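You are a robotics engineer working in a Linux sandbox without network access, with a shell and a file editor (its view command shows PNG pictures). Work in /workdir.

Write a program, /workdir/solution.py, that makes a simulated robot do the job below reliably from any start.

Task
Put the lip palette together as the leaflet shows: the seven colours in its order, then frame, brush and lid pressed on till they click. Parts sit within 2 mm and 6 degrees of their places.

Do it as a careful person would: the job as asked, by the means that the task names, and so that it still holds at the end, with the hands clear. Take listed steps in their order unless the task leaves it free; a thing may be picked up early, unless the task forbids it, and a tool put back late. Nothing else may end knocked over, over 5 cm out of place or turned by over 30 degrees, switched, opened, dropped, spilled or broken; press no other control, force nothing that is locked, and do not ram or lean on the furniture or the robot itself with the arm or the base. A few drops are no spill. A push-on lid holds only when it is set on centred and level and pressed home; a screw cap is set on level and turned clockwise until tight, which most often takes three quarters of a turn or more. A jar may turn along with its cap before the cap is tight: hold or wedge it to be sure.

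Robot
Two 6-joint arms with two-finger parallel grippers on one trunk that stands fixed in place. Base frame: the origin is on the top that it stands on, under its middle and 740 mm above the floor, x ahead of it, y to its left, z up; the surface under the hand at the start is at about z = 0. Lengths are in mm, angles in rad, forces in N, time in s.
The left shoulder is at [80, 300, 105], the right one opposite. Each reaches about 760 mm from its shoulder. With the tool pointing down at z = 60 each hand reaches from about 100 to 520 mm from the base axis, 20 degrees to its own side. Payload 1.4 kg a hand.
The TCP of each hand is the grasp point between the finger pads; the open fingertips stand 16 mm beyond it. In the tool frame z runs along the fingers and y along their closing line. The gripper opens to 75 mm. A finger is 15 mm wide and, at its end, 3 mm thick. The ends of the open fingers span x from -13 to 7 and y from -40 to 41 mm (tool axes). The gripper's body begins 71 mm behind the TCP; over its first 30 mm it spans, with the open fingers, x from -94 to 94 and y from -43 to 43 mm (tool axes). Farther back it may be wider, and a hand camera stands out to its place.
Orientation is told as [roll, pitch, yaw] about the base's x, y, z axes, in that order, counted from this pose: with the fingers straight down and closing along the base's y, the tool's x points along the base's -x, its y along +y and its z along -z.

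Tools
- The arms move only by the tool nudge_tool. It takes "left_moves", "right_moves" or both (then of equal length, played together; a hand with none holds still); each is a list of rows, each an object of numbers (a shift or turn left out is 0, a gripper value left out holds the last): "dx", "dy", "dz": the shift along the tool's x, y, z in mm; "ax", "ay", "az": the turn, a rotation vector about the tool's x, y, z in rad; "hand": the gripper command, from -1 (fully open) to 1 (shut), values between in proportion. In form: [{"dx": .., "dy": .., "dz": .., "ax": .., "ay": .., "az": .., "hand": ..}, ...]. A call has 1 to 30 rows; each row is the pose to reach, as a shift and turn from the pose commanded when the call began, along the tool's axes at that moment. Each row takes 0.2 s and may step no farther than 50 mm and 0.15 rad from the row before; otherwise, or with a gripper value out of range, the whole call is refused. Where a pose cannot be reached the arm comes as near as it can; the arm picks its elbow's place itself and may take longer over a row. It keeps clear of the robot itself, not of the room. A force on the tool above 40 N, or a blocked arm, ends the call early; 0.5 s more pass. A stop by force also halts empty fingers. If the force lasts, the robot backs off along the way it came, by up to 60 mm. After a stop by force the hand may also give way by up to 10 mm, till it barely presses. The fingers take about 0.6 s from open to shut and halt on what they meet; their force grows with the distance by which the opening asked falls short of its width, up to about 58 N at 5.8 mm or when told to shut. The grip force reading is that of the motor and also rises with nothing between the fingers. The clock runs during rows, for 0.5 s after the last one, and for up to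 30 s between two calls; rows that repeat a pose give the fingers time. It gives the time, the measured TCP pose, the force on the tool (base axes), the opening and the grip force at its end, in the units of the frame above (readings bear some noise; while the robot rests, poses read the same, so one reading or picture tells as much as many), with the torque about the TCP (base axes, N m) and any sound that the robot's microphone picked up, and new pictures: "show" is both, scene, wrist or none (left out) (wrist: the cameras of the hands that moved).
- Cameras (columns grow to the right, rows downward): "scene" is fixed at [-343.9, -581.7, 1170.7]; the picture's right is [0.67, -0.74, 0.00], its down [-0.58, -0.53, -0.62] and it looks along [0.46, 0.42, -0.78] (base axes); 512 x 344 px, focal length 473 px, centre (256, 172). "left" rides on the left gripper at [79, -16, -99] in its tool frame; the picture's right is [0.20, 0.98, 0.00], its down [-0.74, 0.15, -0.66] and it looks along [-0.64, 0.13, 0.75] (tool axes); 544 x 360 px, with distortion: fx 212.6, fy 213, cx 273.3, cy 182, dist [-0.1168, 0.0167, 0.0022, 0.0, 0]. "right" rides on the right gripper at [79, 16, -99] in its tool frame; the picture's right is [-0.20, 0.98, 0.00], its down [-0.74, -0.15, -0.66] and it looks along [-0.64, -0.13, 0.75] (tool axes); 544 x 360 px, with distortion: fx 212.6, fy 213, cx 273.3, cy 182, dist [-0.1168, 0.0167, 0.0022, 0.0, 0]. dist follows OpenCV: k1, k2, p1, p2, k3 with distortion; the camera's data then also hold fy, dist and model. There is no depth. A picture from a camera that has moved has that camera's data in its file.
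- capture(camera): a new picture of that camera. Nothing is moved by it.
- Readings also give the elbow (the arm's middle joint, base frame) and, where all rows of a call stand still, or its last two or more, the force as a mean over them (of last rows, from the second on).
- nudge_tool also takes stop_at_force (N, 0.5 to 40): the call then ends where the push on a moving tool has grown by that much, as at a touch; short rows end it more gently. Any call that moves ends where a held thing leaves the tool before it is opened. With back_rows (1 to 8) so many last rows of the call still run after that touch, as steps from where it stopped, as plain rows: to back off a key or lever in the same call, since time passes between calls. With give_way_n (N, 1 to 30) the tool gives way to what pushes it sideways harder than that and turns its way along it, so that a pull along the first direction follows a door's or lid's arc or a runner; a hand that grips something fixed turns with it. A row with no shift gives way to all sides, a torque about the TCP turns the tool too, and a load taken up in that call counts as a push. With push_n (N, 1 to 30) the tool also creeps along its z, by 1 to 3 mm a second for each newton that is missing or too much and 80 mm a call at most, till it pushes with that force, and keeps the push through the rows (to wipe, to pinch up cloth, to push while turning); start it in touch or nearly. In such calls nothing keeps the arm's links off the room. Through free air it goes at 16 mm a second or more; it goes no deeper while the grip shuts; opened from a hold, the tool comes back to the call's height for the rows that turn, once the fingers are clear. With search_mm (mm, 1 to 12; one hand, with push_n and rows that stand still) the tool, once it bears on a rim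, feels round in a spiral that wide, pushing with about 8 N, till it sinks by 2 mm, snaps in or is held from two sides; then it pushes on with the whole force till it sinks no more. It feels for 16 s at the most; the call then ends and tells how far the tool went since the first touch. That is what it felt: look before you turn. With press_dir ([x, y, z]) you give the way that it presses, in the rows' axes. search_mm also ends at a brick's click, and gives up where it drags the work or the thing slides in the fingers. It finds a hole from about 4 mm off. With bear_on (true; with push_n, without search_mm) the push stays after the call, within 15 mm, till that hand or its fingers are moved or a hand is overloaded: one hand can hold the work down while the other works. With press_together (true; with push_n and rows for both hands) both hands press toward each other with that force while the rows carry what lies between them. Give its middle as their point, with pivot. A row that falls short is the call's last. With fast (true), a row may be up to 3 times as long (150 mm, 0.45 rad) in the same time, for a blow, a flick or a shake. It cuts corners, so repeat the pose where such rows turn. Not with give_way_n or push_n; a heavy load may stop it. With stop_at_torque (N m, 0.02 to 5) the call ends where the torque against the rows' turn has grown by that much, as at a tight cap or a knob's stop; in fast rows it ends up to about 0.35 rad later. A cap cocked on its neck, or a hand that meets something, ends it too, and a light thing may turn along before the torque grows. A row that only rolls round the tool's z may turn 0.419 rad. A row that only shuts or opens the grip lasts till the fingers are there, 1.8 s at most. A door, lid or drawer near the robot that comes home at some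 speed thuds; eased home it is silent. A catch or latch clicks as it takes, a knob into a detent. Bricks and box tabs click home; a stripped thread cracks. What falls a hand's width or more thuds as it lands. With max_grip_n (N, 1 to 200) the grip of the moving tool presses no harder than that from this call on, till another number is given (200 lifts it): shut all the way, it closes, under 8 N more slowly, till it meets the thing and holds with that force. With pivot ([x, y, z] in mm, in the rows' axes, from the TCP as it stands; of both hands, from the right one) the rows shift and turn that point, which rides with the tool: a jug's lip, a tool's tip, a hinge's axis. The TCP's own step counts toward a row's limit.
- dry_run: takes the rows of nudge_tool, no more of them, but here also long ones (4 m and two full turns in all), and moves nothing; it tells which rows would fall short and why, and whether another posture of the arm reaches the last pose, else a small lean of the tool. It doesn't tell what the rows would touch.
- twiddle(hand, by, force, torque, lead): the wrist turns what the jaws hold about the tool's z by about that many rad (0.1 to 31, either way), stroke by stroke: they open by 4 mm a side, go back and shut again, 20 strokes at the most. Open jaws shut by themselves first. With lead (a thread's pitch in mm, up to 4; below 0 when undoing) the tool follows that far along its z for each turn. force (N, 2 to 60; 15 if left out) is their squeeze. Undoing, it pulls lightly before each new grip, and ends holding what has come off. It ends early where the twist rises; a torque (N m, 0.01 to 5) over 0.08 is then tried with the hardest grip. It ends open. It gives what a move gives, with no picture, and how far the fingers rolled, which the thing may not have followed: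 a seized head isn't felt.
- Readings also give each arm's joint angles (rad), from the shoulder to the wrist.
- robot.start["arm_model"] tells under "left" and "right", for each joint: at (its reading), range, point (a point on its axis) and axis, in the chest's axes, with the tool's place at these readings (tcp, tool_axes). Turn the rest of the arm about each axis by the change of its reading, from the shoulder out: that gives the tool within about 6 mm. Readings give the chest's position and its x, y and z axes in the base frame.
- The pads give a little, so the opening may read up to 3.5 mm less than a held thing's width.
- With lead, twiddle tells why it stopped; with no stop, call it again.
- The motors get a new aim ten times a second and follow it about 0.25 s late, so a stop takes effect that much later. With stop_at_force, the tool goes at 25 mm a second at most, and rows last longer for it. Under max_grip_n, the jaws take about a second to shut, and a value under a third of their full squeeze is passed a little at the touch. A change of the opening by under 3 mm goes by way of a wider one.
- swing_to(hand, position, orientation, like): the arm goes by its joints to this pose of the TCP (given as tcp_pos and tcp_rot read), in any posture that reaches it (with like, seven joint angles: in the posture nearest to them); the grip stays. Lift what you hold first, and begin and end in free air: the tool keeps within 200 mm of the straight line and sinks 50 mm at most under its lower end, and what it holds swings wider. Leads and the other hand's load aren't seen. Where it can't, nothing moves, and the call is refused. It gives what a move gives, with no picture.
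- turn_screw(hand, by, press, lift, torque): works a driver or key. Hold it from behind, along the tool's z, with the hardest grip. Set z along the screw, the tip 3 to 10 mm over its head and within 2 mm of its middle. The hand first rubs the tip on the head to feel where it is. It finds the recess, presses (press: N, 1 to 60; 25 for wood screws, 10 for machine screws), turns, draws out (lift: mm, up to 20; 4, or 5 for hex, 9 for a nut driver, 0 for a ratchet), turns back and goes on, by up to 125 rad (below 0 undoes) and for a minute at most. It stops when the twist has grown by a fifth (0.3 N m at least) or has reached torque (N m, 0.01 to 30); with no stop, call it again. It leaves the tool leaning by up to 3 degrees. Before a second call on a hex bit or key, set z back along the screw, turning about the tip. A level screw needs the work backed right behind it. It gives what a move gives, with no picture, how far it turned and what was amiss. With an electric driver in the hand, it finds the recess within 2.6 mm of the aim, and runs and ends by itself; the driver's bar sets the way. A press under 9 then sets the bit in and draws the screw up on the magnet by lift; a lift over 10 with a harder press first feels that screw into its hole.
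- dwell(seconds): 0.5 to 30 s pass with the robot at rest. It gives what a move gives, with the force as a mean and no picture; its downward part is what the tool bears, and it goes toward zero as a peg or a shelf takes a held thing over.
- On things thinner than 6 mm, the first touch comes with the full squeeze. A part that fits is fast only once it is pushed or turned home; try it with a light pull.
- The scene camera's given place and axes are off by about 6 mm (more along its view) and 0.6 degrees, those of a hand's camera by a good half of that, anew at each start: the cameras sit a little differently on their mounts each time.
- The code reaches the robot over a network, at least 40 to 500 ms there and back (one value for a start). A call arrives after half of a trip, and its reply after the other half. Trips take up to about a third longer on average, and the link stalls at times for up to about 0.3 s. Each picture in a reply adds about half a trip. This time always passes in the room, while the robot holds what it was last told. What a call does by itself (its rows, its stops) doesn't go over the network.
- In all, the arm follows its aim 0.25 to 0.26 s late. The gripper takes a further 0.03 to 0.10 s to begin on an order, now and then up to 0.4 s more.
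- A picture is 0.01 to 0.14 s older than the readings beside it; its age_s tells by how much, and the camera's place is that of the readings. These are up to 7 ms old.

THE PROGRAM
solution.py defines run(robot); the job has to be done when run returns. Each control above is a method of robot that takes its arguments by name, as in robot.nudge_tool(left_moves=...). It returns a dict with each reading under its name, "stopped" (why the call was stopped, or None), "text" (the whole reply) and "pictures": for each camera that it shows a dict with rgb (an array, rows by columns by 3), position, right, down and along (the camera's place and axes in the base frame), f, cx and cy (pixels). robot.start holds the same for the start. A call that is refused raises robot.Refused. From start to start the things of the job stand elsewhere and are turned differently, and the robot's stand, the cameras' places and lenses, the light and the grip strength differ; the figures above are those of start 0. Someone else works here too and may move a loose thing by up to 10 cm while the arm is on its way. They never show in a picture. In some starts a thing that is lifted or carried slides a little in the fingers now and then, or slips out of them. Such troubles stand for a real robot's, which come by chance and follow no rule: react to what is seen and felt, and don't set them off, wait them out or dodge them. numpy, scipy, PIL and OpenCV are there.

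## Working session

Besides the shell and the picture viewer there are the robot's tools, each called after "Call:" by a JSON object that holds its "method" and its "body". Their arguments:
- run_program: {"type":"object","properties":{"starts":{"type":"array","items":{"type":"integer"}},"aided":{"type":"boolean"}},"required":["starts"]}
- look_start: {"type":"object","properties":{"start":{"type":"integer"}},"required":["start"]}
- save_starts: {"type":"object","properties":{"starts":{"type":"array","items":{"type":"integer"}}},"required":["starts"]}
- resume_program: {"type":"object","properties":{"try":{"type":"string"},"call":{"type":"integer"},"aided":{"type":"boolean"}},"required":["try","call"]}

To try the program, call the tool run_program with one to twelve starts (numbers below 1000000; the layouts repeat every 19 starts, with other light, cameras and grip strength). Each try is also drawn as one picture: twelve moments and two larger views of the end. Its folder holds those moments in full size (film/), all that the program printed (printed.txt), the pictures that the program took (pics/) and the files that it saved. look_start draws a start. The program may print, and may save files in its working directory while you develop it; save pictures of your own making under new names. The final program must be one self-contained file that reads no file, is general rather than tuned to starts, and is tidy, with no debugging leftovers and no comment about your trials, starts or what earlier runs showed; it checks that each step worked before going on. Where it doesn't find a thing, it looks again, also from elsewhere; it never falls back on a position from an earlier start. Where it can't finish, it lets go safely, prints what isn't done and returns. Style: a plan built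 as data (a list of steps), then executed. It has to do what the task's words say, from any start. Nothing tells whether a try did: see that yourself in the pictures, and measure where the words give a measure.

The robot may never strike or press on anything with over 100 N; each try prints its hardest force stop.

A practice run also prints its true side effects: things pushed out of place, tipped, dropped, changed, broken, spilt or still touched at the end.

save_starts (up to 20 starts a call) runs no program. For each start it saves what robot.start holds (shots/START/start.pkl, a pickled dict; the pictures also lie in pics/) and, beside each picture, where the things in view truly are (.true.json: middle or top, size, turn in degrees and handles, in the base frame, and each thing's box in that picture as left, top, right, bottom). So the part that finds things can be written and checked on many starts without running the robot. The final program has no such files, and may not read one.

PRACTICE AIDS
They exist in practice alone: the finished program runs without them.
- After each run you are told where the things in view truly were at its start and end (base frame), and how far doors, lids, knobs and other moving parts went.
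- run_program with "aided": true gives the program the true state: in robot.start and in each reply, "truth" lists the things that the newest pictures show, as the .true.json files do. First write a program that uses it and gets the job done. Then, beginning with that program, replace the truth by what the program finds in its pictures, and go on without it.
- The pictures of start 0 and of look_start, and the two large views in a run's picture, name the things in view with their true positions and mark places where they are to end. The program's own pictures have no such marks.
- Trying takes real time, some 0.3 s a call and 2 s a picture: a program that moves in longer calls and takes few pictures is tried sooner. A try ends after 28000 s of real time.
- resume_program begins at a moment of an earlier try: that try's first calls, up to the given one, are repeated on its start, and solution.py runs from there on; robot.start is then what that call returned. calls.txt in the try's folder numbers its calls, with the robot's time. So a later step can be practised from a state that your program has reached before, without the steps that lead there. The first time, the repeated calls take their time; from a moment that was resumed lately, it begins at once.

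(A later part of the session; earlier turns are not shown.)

View /workdir/tmp/scenes0.png

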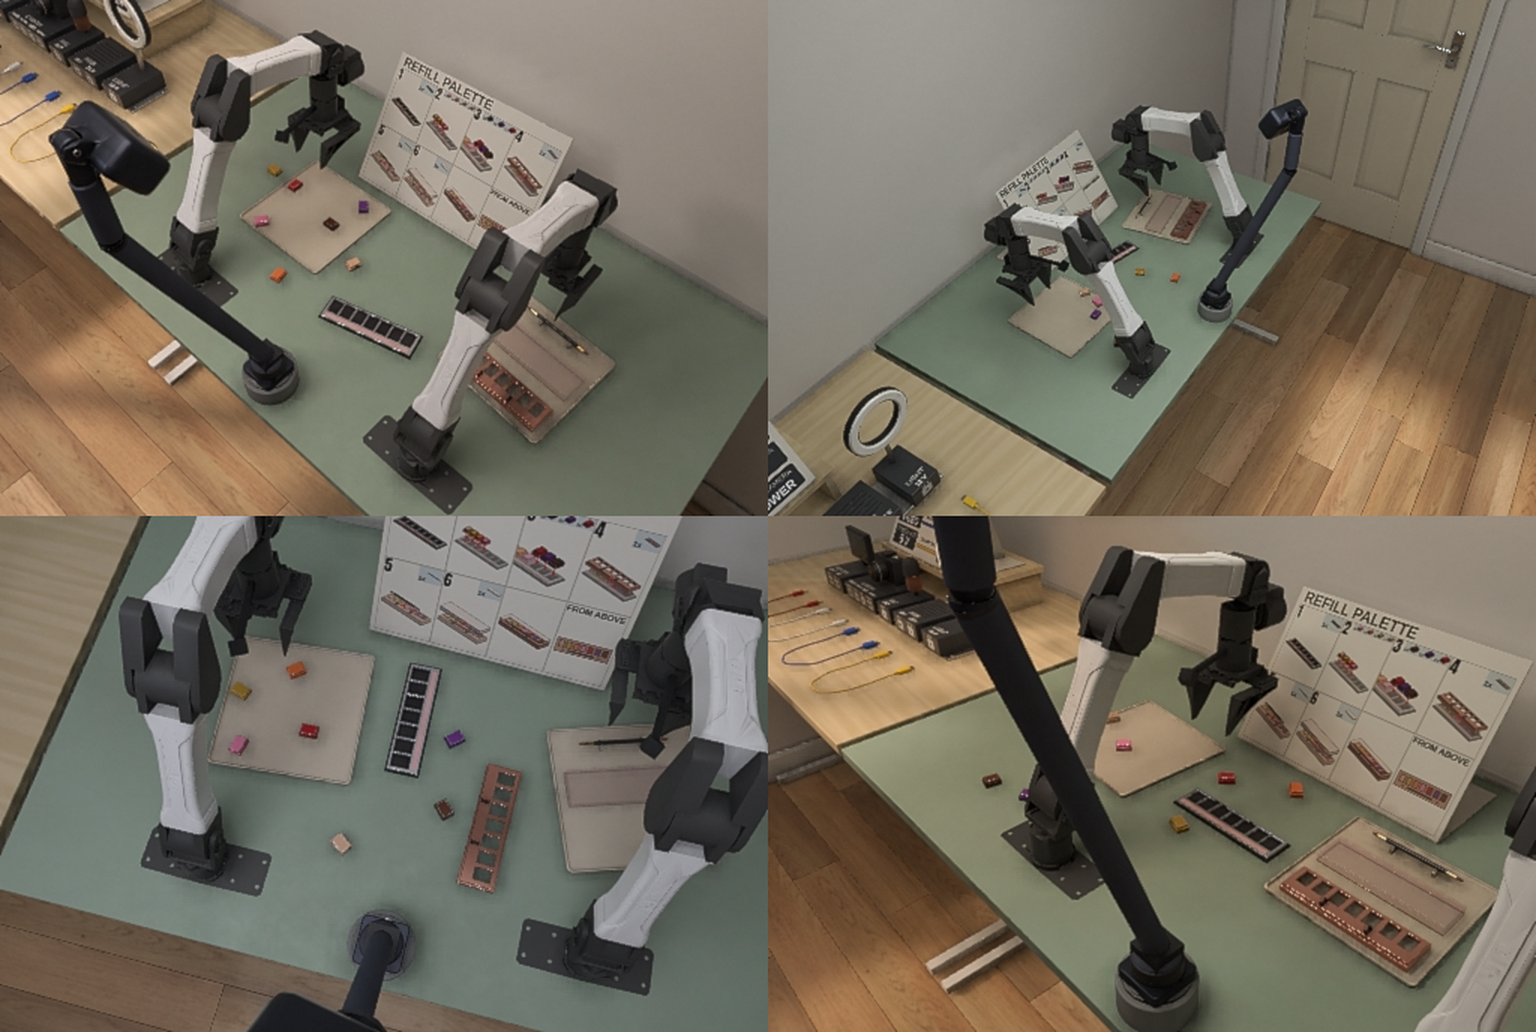

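```bash
cd /workdir; python3 -c "
import pickle,numpy as np
from PIL import Image
ims=[pickle.load(open(f'shots/{i}/start.pkl','rb'))['pictures']['scene']['rgb'] for i in range(4,19)]
ims.append(ims[0]*0)
Image.fromarray(np.vstack([np.hstack(ims[k:k+4]) for k in range(0,16,4)])).save('tmp/scenes.png')
"
```

```text
(no output)
```

View /workdir/tmp/scenes.png

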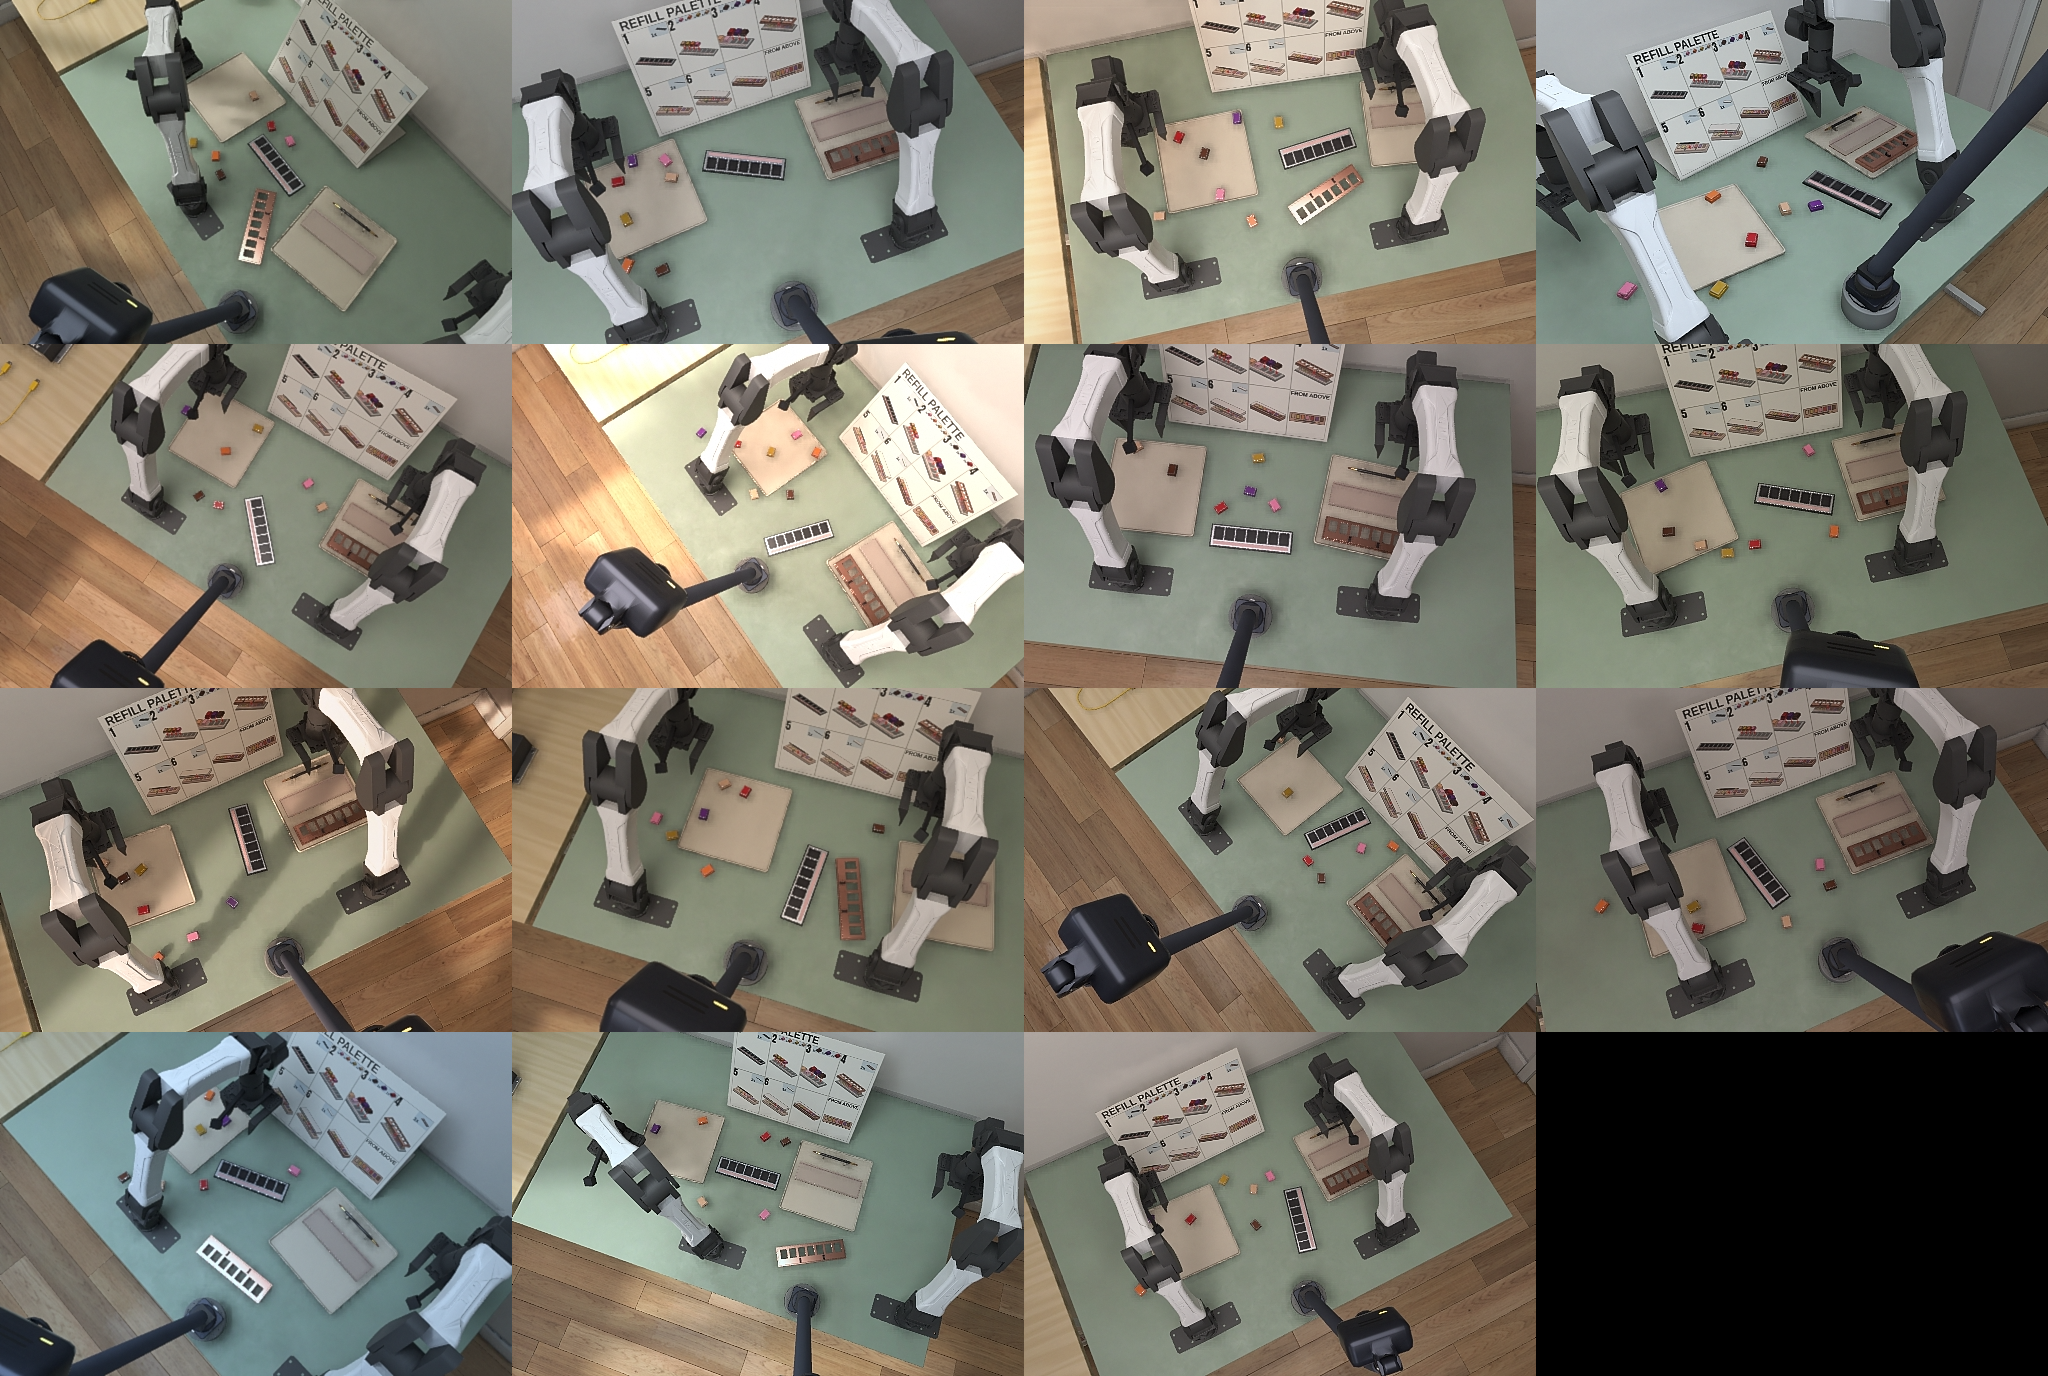

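```bash
cd /workdir; cat > dev0.py <<'E'
import numpy as np, pickle, time
from scipy.spatial.transform import Rotation as Rot
R0=np.diag([-1.,1,-1])
def rpy(r): return Rot.from_euler('xyz',r).as_matrix()@R0
class Dev:
    def __init__(s,robot):
        s.r=robot; s.last=robot.start; s.log=[robot.start]
    def pose(s,h): return np.array(s.last[h+'_tcp_pos'],float), rpy(s.last[h+'_tcp_rot'])
    def call(s,name,**k):
        r=getattr(s.r,name)(**k); 
        if name!='dry_run':
            s.last={**s.last,**r}; s.log.append(dict(r,call=(name,k)))
        return r
    def go(s,h,p,rot,hand=None,step=35,**k):
        p0,Ra=s.pose(h); Rb=rpy(rot) if np.shape(rot)==(3,) else rot
        d=Ra.T@(np.array(p,float)-p0); w=Rot.from_matrix(Ra.T@Rb).as_rotvec()
        n=int(max(1,np.ceil(np.linalg.norm(d)/step),np.ceil(np.linalg.norm(w)/0.13)))
        rows=[dict(zip(('dx','dy','dz','ax','ay','az'),map(float,np.r_[d,w]*(i+1)/n))) for i in range(n)]
        if hand is not None:
            for r in rows: r['hand']=hand
        r=s.call('nudge_tool',**{h+'_moves':rows},**k)
        print(h,np.round(p,1),'->',r[h+'_tcp_pos'],r[h+'_tcp_rot'],r[h+'_wrist_force'],r['stopped'],r['time'])
        return r
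    def save(s,n='log.pkl'): pickle.dump(s.log,open(n,'wb'))
E
cat > solution.py <<'E'
exec(open('/workdir/dev0.py').read())
def run(robot):
    d=Dev(robot)
    d.go('left',[380,200,220],[0,0,0])
    r=d.go('left',[420,130,230],[0,-0.5,0],show='wrist')
    print(r['text']); print({k:v for k,v in r.items() if k not in('text','pictures')})
    d.go('left',[490,160,230],[0,-0.45,0],show='wrist')
    d.go('left',[380,280,220],[0,0,0])
    d.go('right',[380,-200,200],[0,0,0])
    d.go('right',[470,-110,150],[0,-0.45,0],show='wrist')
    d.go('right',[490,-30,240],[0,-0.45,0],show='wrist')
    d.go('right',[360,-60,200],[0,0,0])
    d.go('right',[240,-54,70],[0,0,0.24],show='wrist')
    d.go('right',[225,-54,40],[0,0,0.24],show='wrist')
    d.go('right',[215,-40,50],[0,0,1.8],show='wrist')
    d.go('right',[300,-318,90],[0,0,0],show='wrist')
    d.go('right',[290,-318,55],[0,0,0],show='wrist')
    d.go('right',[380,-327,55],[0,0,0],show='wrist')
    d.go('right',[450,-334,55],[0,0,0],show='wrist')
    d.save()
E
cat > solution.py.tmp <<'E'
E
rm solution.py.tmp
```

```text
(no output)
```

Call:
{"method": "run_program", "body": {"starts": [0], "aided": true}}

```text
start 0: the program ran to its end; ended at 29 s after 15 calls; force stops 0; side effects: none; picture: runs/003_start0/film.png
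truly, at the start (base frame, mm): palette case middle [209.0, -54.0, 5.0], turned -76.0 degrees; beige colour pan middle [297.0, 76.0, 7.0], turned -106.0 degrees; gold colour pan middle [376.0, 403.0, 7.0], turned -178.0 degrees; orange colour pan middle [173.0, 171.0, 7.0], turned 100.0 degrees; pink colour pan middle [247.0, 303.0, 12.0], turned -124.0 degrees; red colour pan middle [371.0, 328.0, 12.0], turned 93.0 degrees; purple colour pan middle [427.0, 168.0, 12.0], turned 134.0 degrees; brown colour pan middle [343.0, 185.0, 12.0], turned -1.0 degrees; palette frame middle [275.0, -318.0, 15.0], turned -96.0 degrees; lip brush middle [438.0, -334.0, 19.0], turned -96.0 degrees; clear palette lid middle [364.0, -327.0, 13.0], turned -96.0 degrees; cover tray middle [351.0, -325.0, 10.0], turned -96.0 degrees; refill tray middle [345.0, 235.0, 5.0], turned -90.0 degrees; palette leaflet middle [595.0, 39.0, 133.0], turned -89.0 degrees
truly, at the end (base frame, mm): palette case middle [209.0, -54.0, 5.0], turned -76.0 degrees; beige colour pan middle [297.0, 76.0, 7.0], turned -106.0 degrees; gold colour pan middle [376.0, 403.0, 7.0], turned -178.0 degrees; orange colour pan middle [173.0, 171.0, 7.0], turned 100.0 degrees; pink colour pan middle [247.0, 303.0, 12.0], turned -124.0 degrees; red colour pan middle [371.0, 328.0, 12.0], turned 93.0 degrees; purple colour pan middle [427.0, 168.0, 12.0], turned 134.0 degrees; brown colour pan middle [343.0, 185.0, 12.0], turned -1.0 degrees; palette frame middle [275.0, -318.0, 15.0], turned -96.0 degrees; lip brush middle [438.0, -334.0, 19.0], turned -96.0 degrees; clear palette lid middle [364.0, -327.0, 13.0], turned -96.0 degrees; cover tray middle [351.0, -325.0, 10.0], turned -96.0 degrees; palette leaflet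 middle [595.0, 39.0, 133.0], turned -89.0 degrees; refill tray middle [345.0, 235.0, 5.0], turned -90.0 degrees
pan', 'centre': [371.0, 328.0, 12.0], 'size': [22.0, 30.0, 14.0], 'yaw': 93.0, 'tilt': 0, 'foot_top_z': [5.0, 19.0]}, {'name': 'purple colour pan', 'centre': [427.0, 168.0, 12.0], 'size': [22.0, 30.0, 14.0], 'yaw': 134.0, 'tilt': 0, 'foot_top_z': [5.0, 19.0]}, {'name': 'brown colour pan', 'centre': [343.0, 185.0, 12.0], 'size': [22.0, 30.0, 14.0], 'yaw': -1.0, 'tilt': 0, 'foot_top_z': [5.0, 19.0]}, {'name': 'palette frame', 'centre': [275.0, -318.0, 15.0], 'size': [204.0, 58.0, 20.0], 'yaw': -96.0, 'tilt': 0, 'foot_top_z': [5.0, 25.0]}, {'name': 'lip brush', 'centre': [438.0, -334.0, 19.0], 'size': [150.0, 8.0, 8.0], 'yaw': -96.0, 'tilt': 11, 'foot_top_z': [14.0, 24.0]}, {'name': 'clear palette lid', 'centre': [364.0, -327.0, 13.0], 'size': [204.0, 58.0, 17.0], 'yaw': -96.0, 'tilt': 0, 'foot_top_z': [5.0, 22.0]}, {'name': 'cover tray', 'centre': [351.0, -325.0, 10.0], 'size': [240.0, 240.0, 20.0], 'yaw': -96.0, 'tilt': 0, 'foot_top_z': [0.0, 20.0]}, {'name': 'palette leaflet', 'centre': [595.0, 39.0, 133.0], 'size': [420.0, 193.0, 265.0], 'yaw': -89.0, 'tilt': 0, 'foot_top_z': [0.0, 265.0]}, {'name': 'refill tray', 'centre': [345.0, 235.0, 5.0], 'size': [240.0, 240.0, 9.0], 'yaw': -90.0, 'tilt': 0, 'foot_top_z': [0.0, 9.0]}]}
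left [490 160 230] -> [484.8, 153.5, 235.6] [-0.008, -0.492, 0.012] [-5.1, 1.9, -3.7] None 4.9
left [380 280 220] -> [465.1, 171.9, 226.6] [0.002, -0.405, 0.005] [-5.0, 1.6, -3.8] None 6.2
right [ 380 -200  200] -> [391.2, -254.4, 149.5] [0.003, 0.007, 0.0] [-2.0, -1.1, -1.1] None 7.5
right [ 470 -110  150] -> [468.7, -109.9, 155.2] [0.002, -0.442, 0.002] [-4.3, -3.6, -3.1] None 9.4
right [490 -30 240] -> [488.2, -66.9, 199.9] [0.038, -0.508, -0.014] [-4.8, -3.5, -3.0] None 10.9
right [360 -60 200] -> [494.7, -60.2, 191.9] [0.051, -0.513, -0.026] [-1.7, -1.6, -3.8] None 12.2
right [240 -54  70] -> [210.5, -68.1, 95.7] [-0.026, 0.086, 0.239] [1.3, 1.9, 0.6] None 14.9
right [225 -54  40] -> [222.1, -55.6, 38.1] [0.011, 0.002, 0.238] [-0.8, 0.1, 1.6] None 16.4
right [215 -40  50] -> [216.2, -41.0, 44.1] [0.004, 0.009, 1.794] [0.6, 0.6, -2.1] None 20.1
right [ 300 -318   90] -> [299.7, -317.9, 90.7] [-0.003, -0.004, 0.016] [-5.5, 0.8, -1.8] None 23.9
right [ 290 -318   55] -> [292.5, -319.5, 59.3] [0.0, -0.003, -0.005] [0.3, 0.3, 1.4] None 25.4
right [ 380 -327   55] -> [380.1, -327.6, 51.9] [-0.002, -0.005, -0.002] [-4.0, 0.3, -1.4] None 27.1
right [ 450 -334   55] -> [448.6, -331.1, 51.6] [0.002, 0.002, 0.0] [-5.2, 1.0, -0.4] None 28.9
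```

```bash
cd /workdir; ls runs/003_start0 runs/003_start0/pics | head -60; python3 -c "
import pickle
L=pickle.load(open('runs/003_start0/log.pkl','rb'))
print(L[2]['text'][:1500]); print([k for k in L[2]])
for i in (4,5,7,8): print(i,L[i]['text'][:400].replace('\n',' | '), L[i]['call'][1].get('left_moves',L[i]['call'][1].get('right_moves'))[-1])
"; cat runs/003_start0/calls.txt | cut -c1-200
```

```text
runs/003_start0:
calls.txt
film
film.png
log.pkl
pics
printed.txt
solution.py

runs/003_start0/pics:
000_left.json
000_left.png
000_right.json
000_right.png
000_scene.json
000_scene.png
002_left.json
002_left.png
003_left.json
003_left.png
007_right.json
007_right.png
008_right.json
008_right.png
011_right.json
011_right.png
012_right.json
012_right.png
013_right.json
013_right.png
015_right.json
015_right.png
016_right.json
016_right.png
018_right.json
018_right.png
019_right.json
019_right.png
time: 3.2
left_tcp_pos: [423.0, 130.1, 231.1]
left_tcp_rot: [-0.003, -0.499, -0.004]
left_wrist_force: [-5.0, 3.7, -4.8]
left_wrist_torque: [-0.06, -0.02, -0.07]
left_width: 74.8
left_finger_force: 0.1
left_joint angles: [0.485, 0.326, 0.0, 1.035, 1.33, 1.792, 0.429]
left_elbow: [153.7, 250.1, 358.0]
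right_tcp_pos: [398.9, -296.7, 117.3]
right_tcp_rot: [0.003, 0.03, -0.002]
right_wrist_force: [-0.3, 0.9, 0.9]
right_wrist_torque: [0.02, -0.01, -0.01]
right_width: 74.7
right_finger_force: 0.2
right_joint angles: [0.007, 0.464, 0.0, 1.288, 1.419, 1.567, 0.009]
right_elbow: [197.8, -298.9, 339.4]
left joints allow a turn about the tool's z of: [2.618, -1.571]
chest position: [0.0, -0.0, 105.1]
chest axes: [[1.0, 0.0, 0.0], [0.0, 1.0, 0.0], [0.0, 0.0, 1.0]]
['stopped', 'text', 'time', 'left_tcp_pos', 'left_tcp_rot', 'left_wrist_force', 'left_wrist_torque', 'left_width', 'left_finger_force', 'left_joint angles', 'left_elbow', 'right_tcp_pos', 'right_tcp_rot', 'right_wrist_force', 'right_wrist_torque', 'right_width', 'right_finger_force', 'right_joint angles', 'right_elbow', "left joints allow a turn about the tool's z of", 'chest position', 'chest axes', 'truth', 'pictures', 'call']
4 time: 6.2 | left_tcp_pos: [465.1, 171.9, 226.6] | left_tcp_rot: [0.002, -0.405, 0.005] | left_wrist_force: [-5.0, 1.6, -3.8] | left_wrist_torque: [-0.02, -0.07, 0.05] | left_width: 74.8 | left_finger_force: 0.1 | left_joint angles: [0.326, 0.567, 0.0, 0.668, 1.522, 1.7, 0.305] | left_elbow: [212.8, 246.9, 327.0] | left hand out of reach, approached as far as the arm can: row 1 (row 1: joint 4 at its end (1 is at th {'dx': 98.39436525762825, 'dy': 127.46408806712896, 'dz': -36.056970737482274, 'ax': -0.004885880513790595, 'ay': 0.4920374581390144, 'az': 0.009788893942469781}
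5 time: 7.5 | left_tcp_pos: [465.2, 172.9, 226.5] | left_tcp_rot: [0.001, -0.405, 0.007] | left_wrist_force: [0.5, -0.9, 0.2] | left_wrist_torque: [0.04, 0.0, 0.04] | left_width: 74.8 | left_finger_force: 0.2 | left_joint angles: [0.325, 0.565, 0.0, 0.668, 1.522, 1.702, 0.307] | left_elbow: [214.0, 248.8, 328.7] | right_tcp_pos: [391.2, -254.4, 149.5] | right_tcp_rot: [0.003, 0.007, 0.0] | right_wrist_force: [-2.0, -1.1, {'dx': 21.278167601267864, 'dy': 96.24646397716158, 'dz': -82.01041248174094, 'ax': 0.0029997749965574305, 'ay': -0.029999977499321602, 'az': -4.4999999998987466e-05}
7 time: 10.9 | left_tcp_pos: [465.3, 173.1, 226.6] | left_tcp_rot: [0.002, -0.407, 0.009] | left_wrist_force: [0.1, 0.9, -0.1] | left_wrist_torque: [0.03, -0.01, 0.04] | left_width: 74.8 | left_finger_force: 0.0 | left_joint angles: [0.323, 0.565, 0.0, 0.668, 1.522, 1.702, 0.307] | left_elbow: [214.0, 248.8, 328.7] | right_tcp_pos: [488.2, -66.9, 199.9] | right_tcp_rot: [0.038, -0.508, -0.014] | right_wrist_force: [-4.8, {'dx': -55.67047134726011, 'dy': 79.9920227792102, 'dz': -67.3113282565736, 'ax': 0.002862711642468256, 'ay': -0.00800180018153698, 'az': 0.0017963639837024854}
8 time: 12.2 | left_tcp_pos: [465.2, 172.8, 226.6] | left_tcp_rot: [0.002, -0.407, 0.007] | left_wrist_force: [-0.1, 0.1, -0.5] | left_wrist_torque: [0.03, -0.01, 0.03] | left_width: 74.8 | left_finger_force: 0.1 | left_joint angles: [0.325, 0.565, 0.0, 0.668, 1.522, 1.702, 0.307] | left_elbow: [214.0, 248.8, 328.7] | right_tcp_pos: [494.7, -60.2, 191.9] | right_tcp_rot: [0.051, -0.513, -0.026] | right_wrist_force: [-1.7 {'dx': 112.03556922428503, 'dy': 7.474895575933341, 'dz': -62.24963586013437, 'ax': 0.033622661221011006, 'ay': 0.5081844768413165, 'az': -0.004044081173281636}
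1 1.4 s nudge_tool
2 3.2 s nudge_tool
3 4.9 s nudge_tool
4 6.2 s nudge_tool
5 7.5 s nudge_tool
6 9.4 s nudge_tool
7 10.9 s nudge_tool
8 12.2 s nudge_tool
9 14.9 s nudge_tool
10 16.4 s nudge_tool
11 20.1 s nudge_tool
12 23.9 s nudge_tool
13 25.4 s nudge_tool
14 27.1 s nudge_tool
15 28.9 s nudge_tool
```

```bash
cd /workdir; cat > mont.py <<'E'
import sys
from PIL import Image, ImageDraw
# usage: mont.py out cols scale rot(0/1) files...
out,cols,sc,rot=sys.argv[1],int(sys.argv[2]),float(sys.argv[3]),int(sys.argv[4])
ims=[]
for f in sys.argv[5:]:
    box=None
    if '@' in f: f,b=f.split('@'); box=tuple(map(int,b.split(',')))
    im=Image.open(f).convert('RGB')
    if box: im=im.crop(box)
    if rot: im=im.rotate(180)
    im=im.resize((int(im.width*sc),int(im.height*sc)),Image.BICUBIC)
    ImageDraw.Draw(im).text((3,3),f.split('/')[-1],fill=(255,255,0)); ims.append(im)
w=max(i.width for i in ims);h=max(i.height for i in ims)
M=Image.new('RGB',(w*cols,h*((len(ims)+cols-1)//cols)))
for k,i in enumerate(ims): M.paste(i,(k%cols*w,k//cols*h))
M.save(out)
E
P=runs/003_start0/pics; python3 mont.py tmp/a.png 2 1.8 1 $P/002_left.png $P/003_left.png $P/007_right.png $P/008_right.png;  python3 mont.py tmp/b.png 2 1.8 1 $P/012_right.png $P/013_right.png $P/015_right.png $P/016_right.png $P/018_right.png $P/019_right.png
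```

```text
(no output)
```

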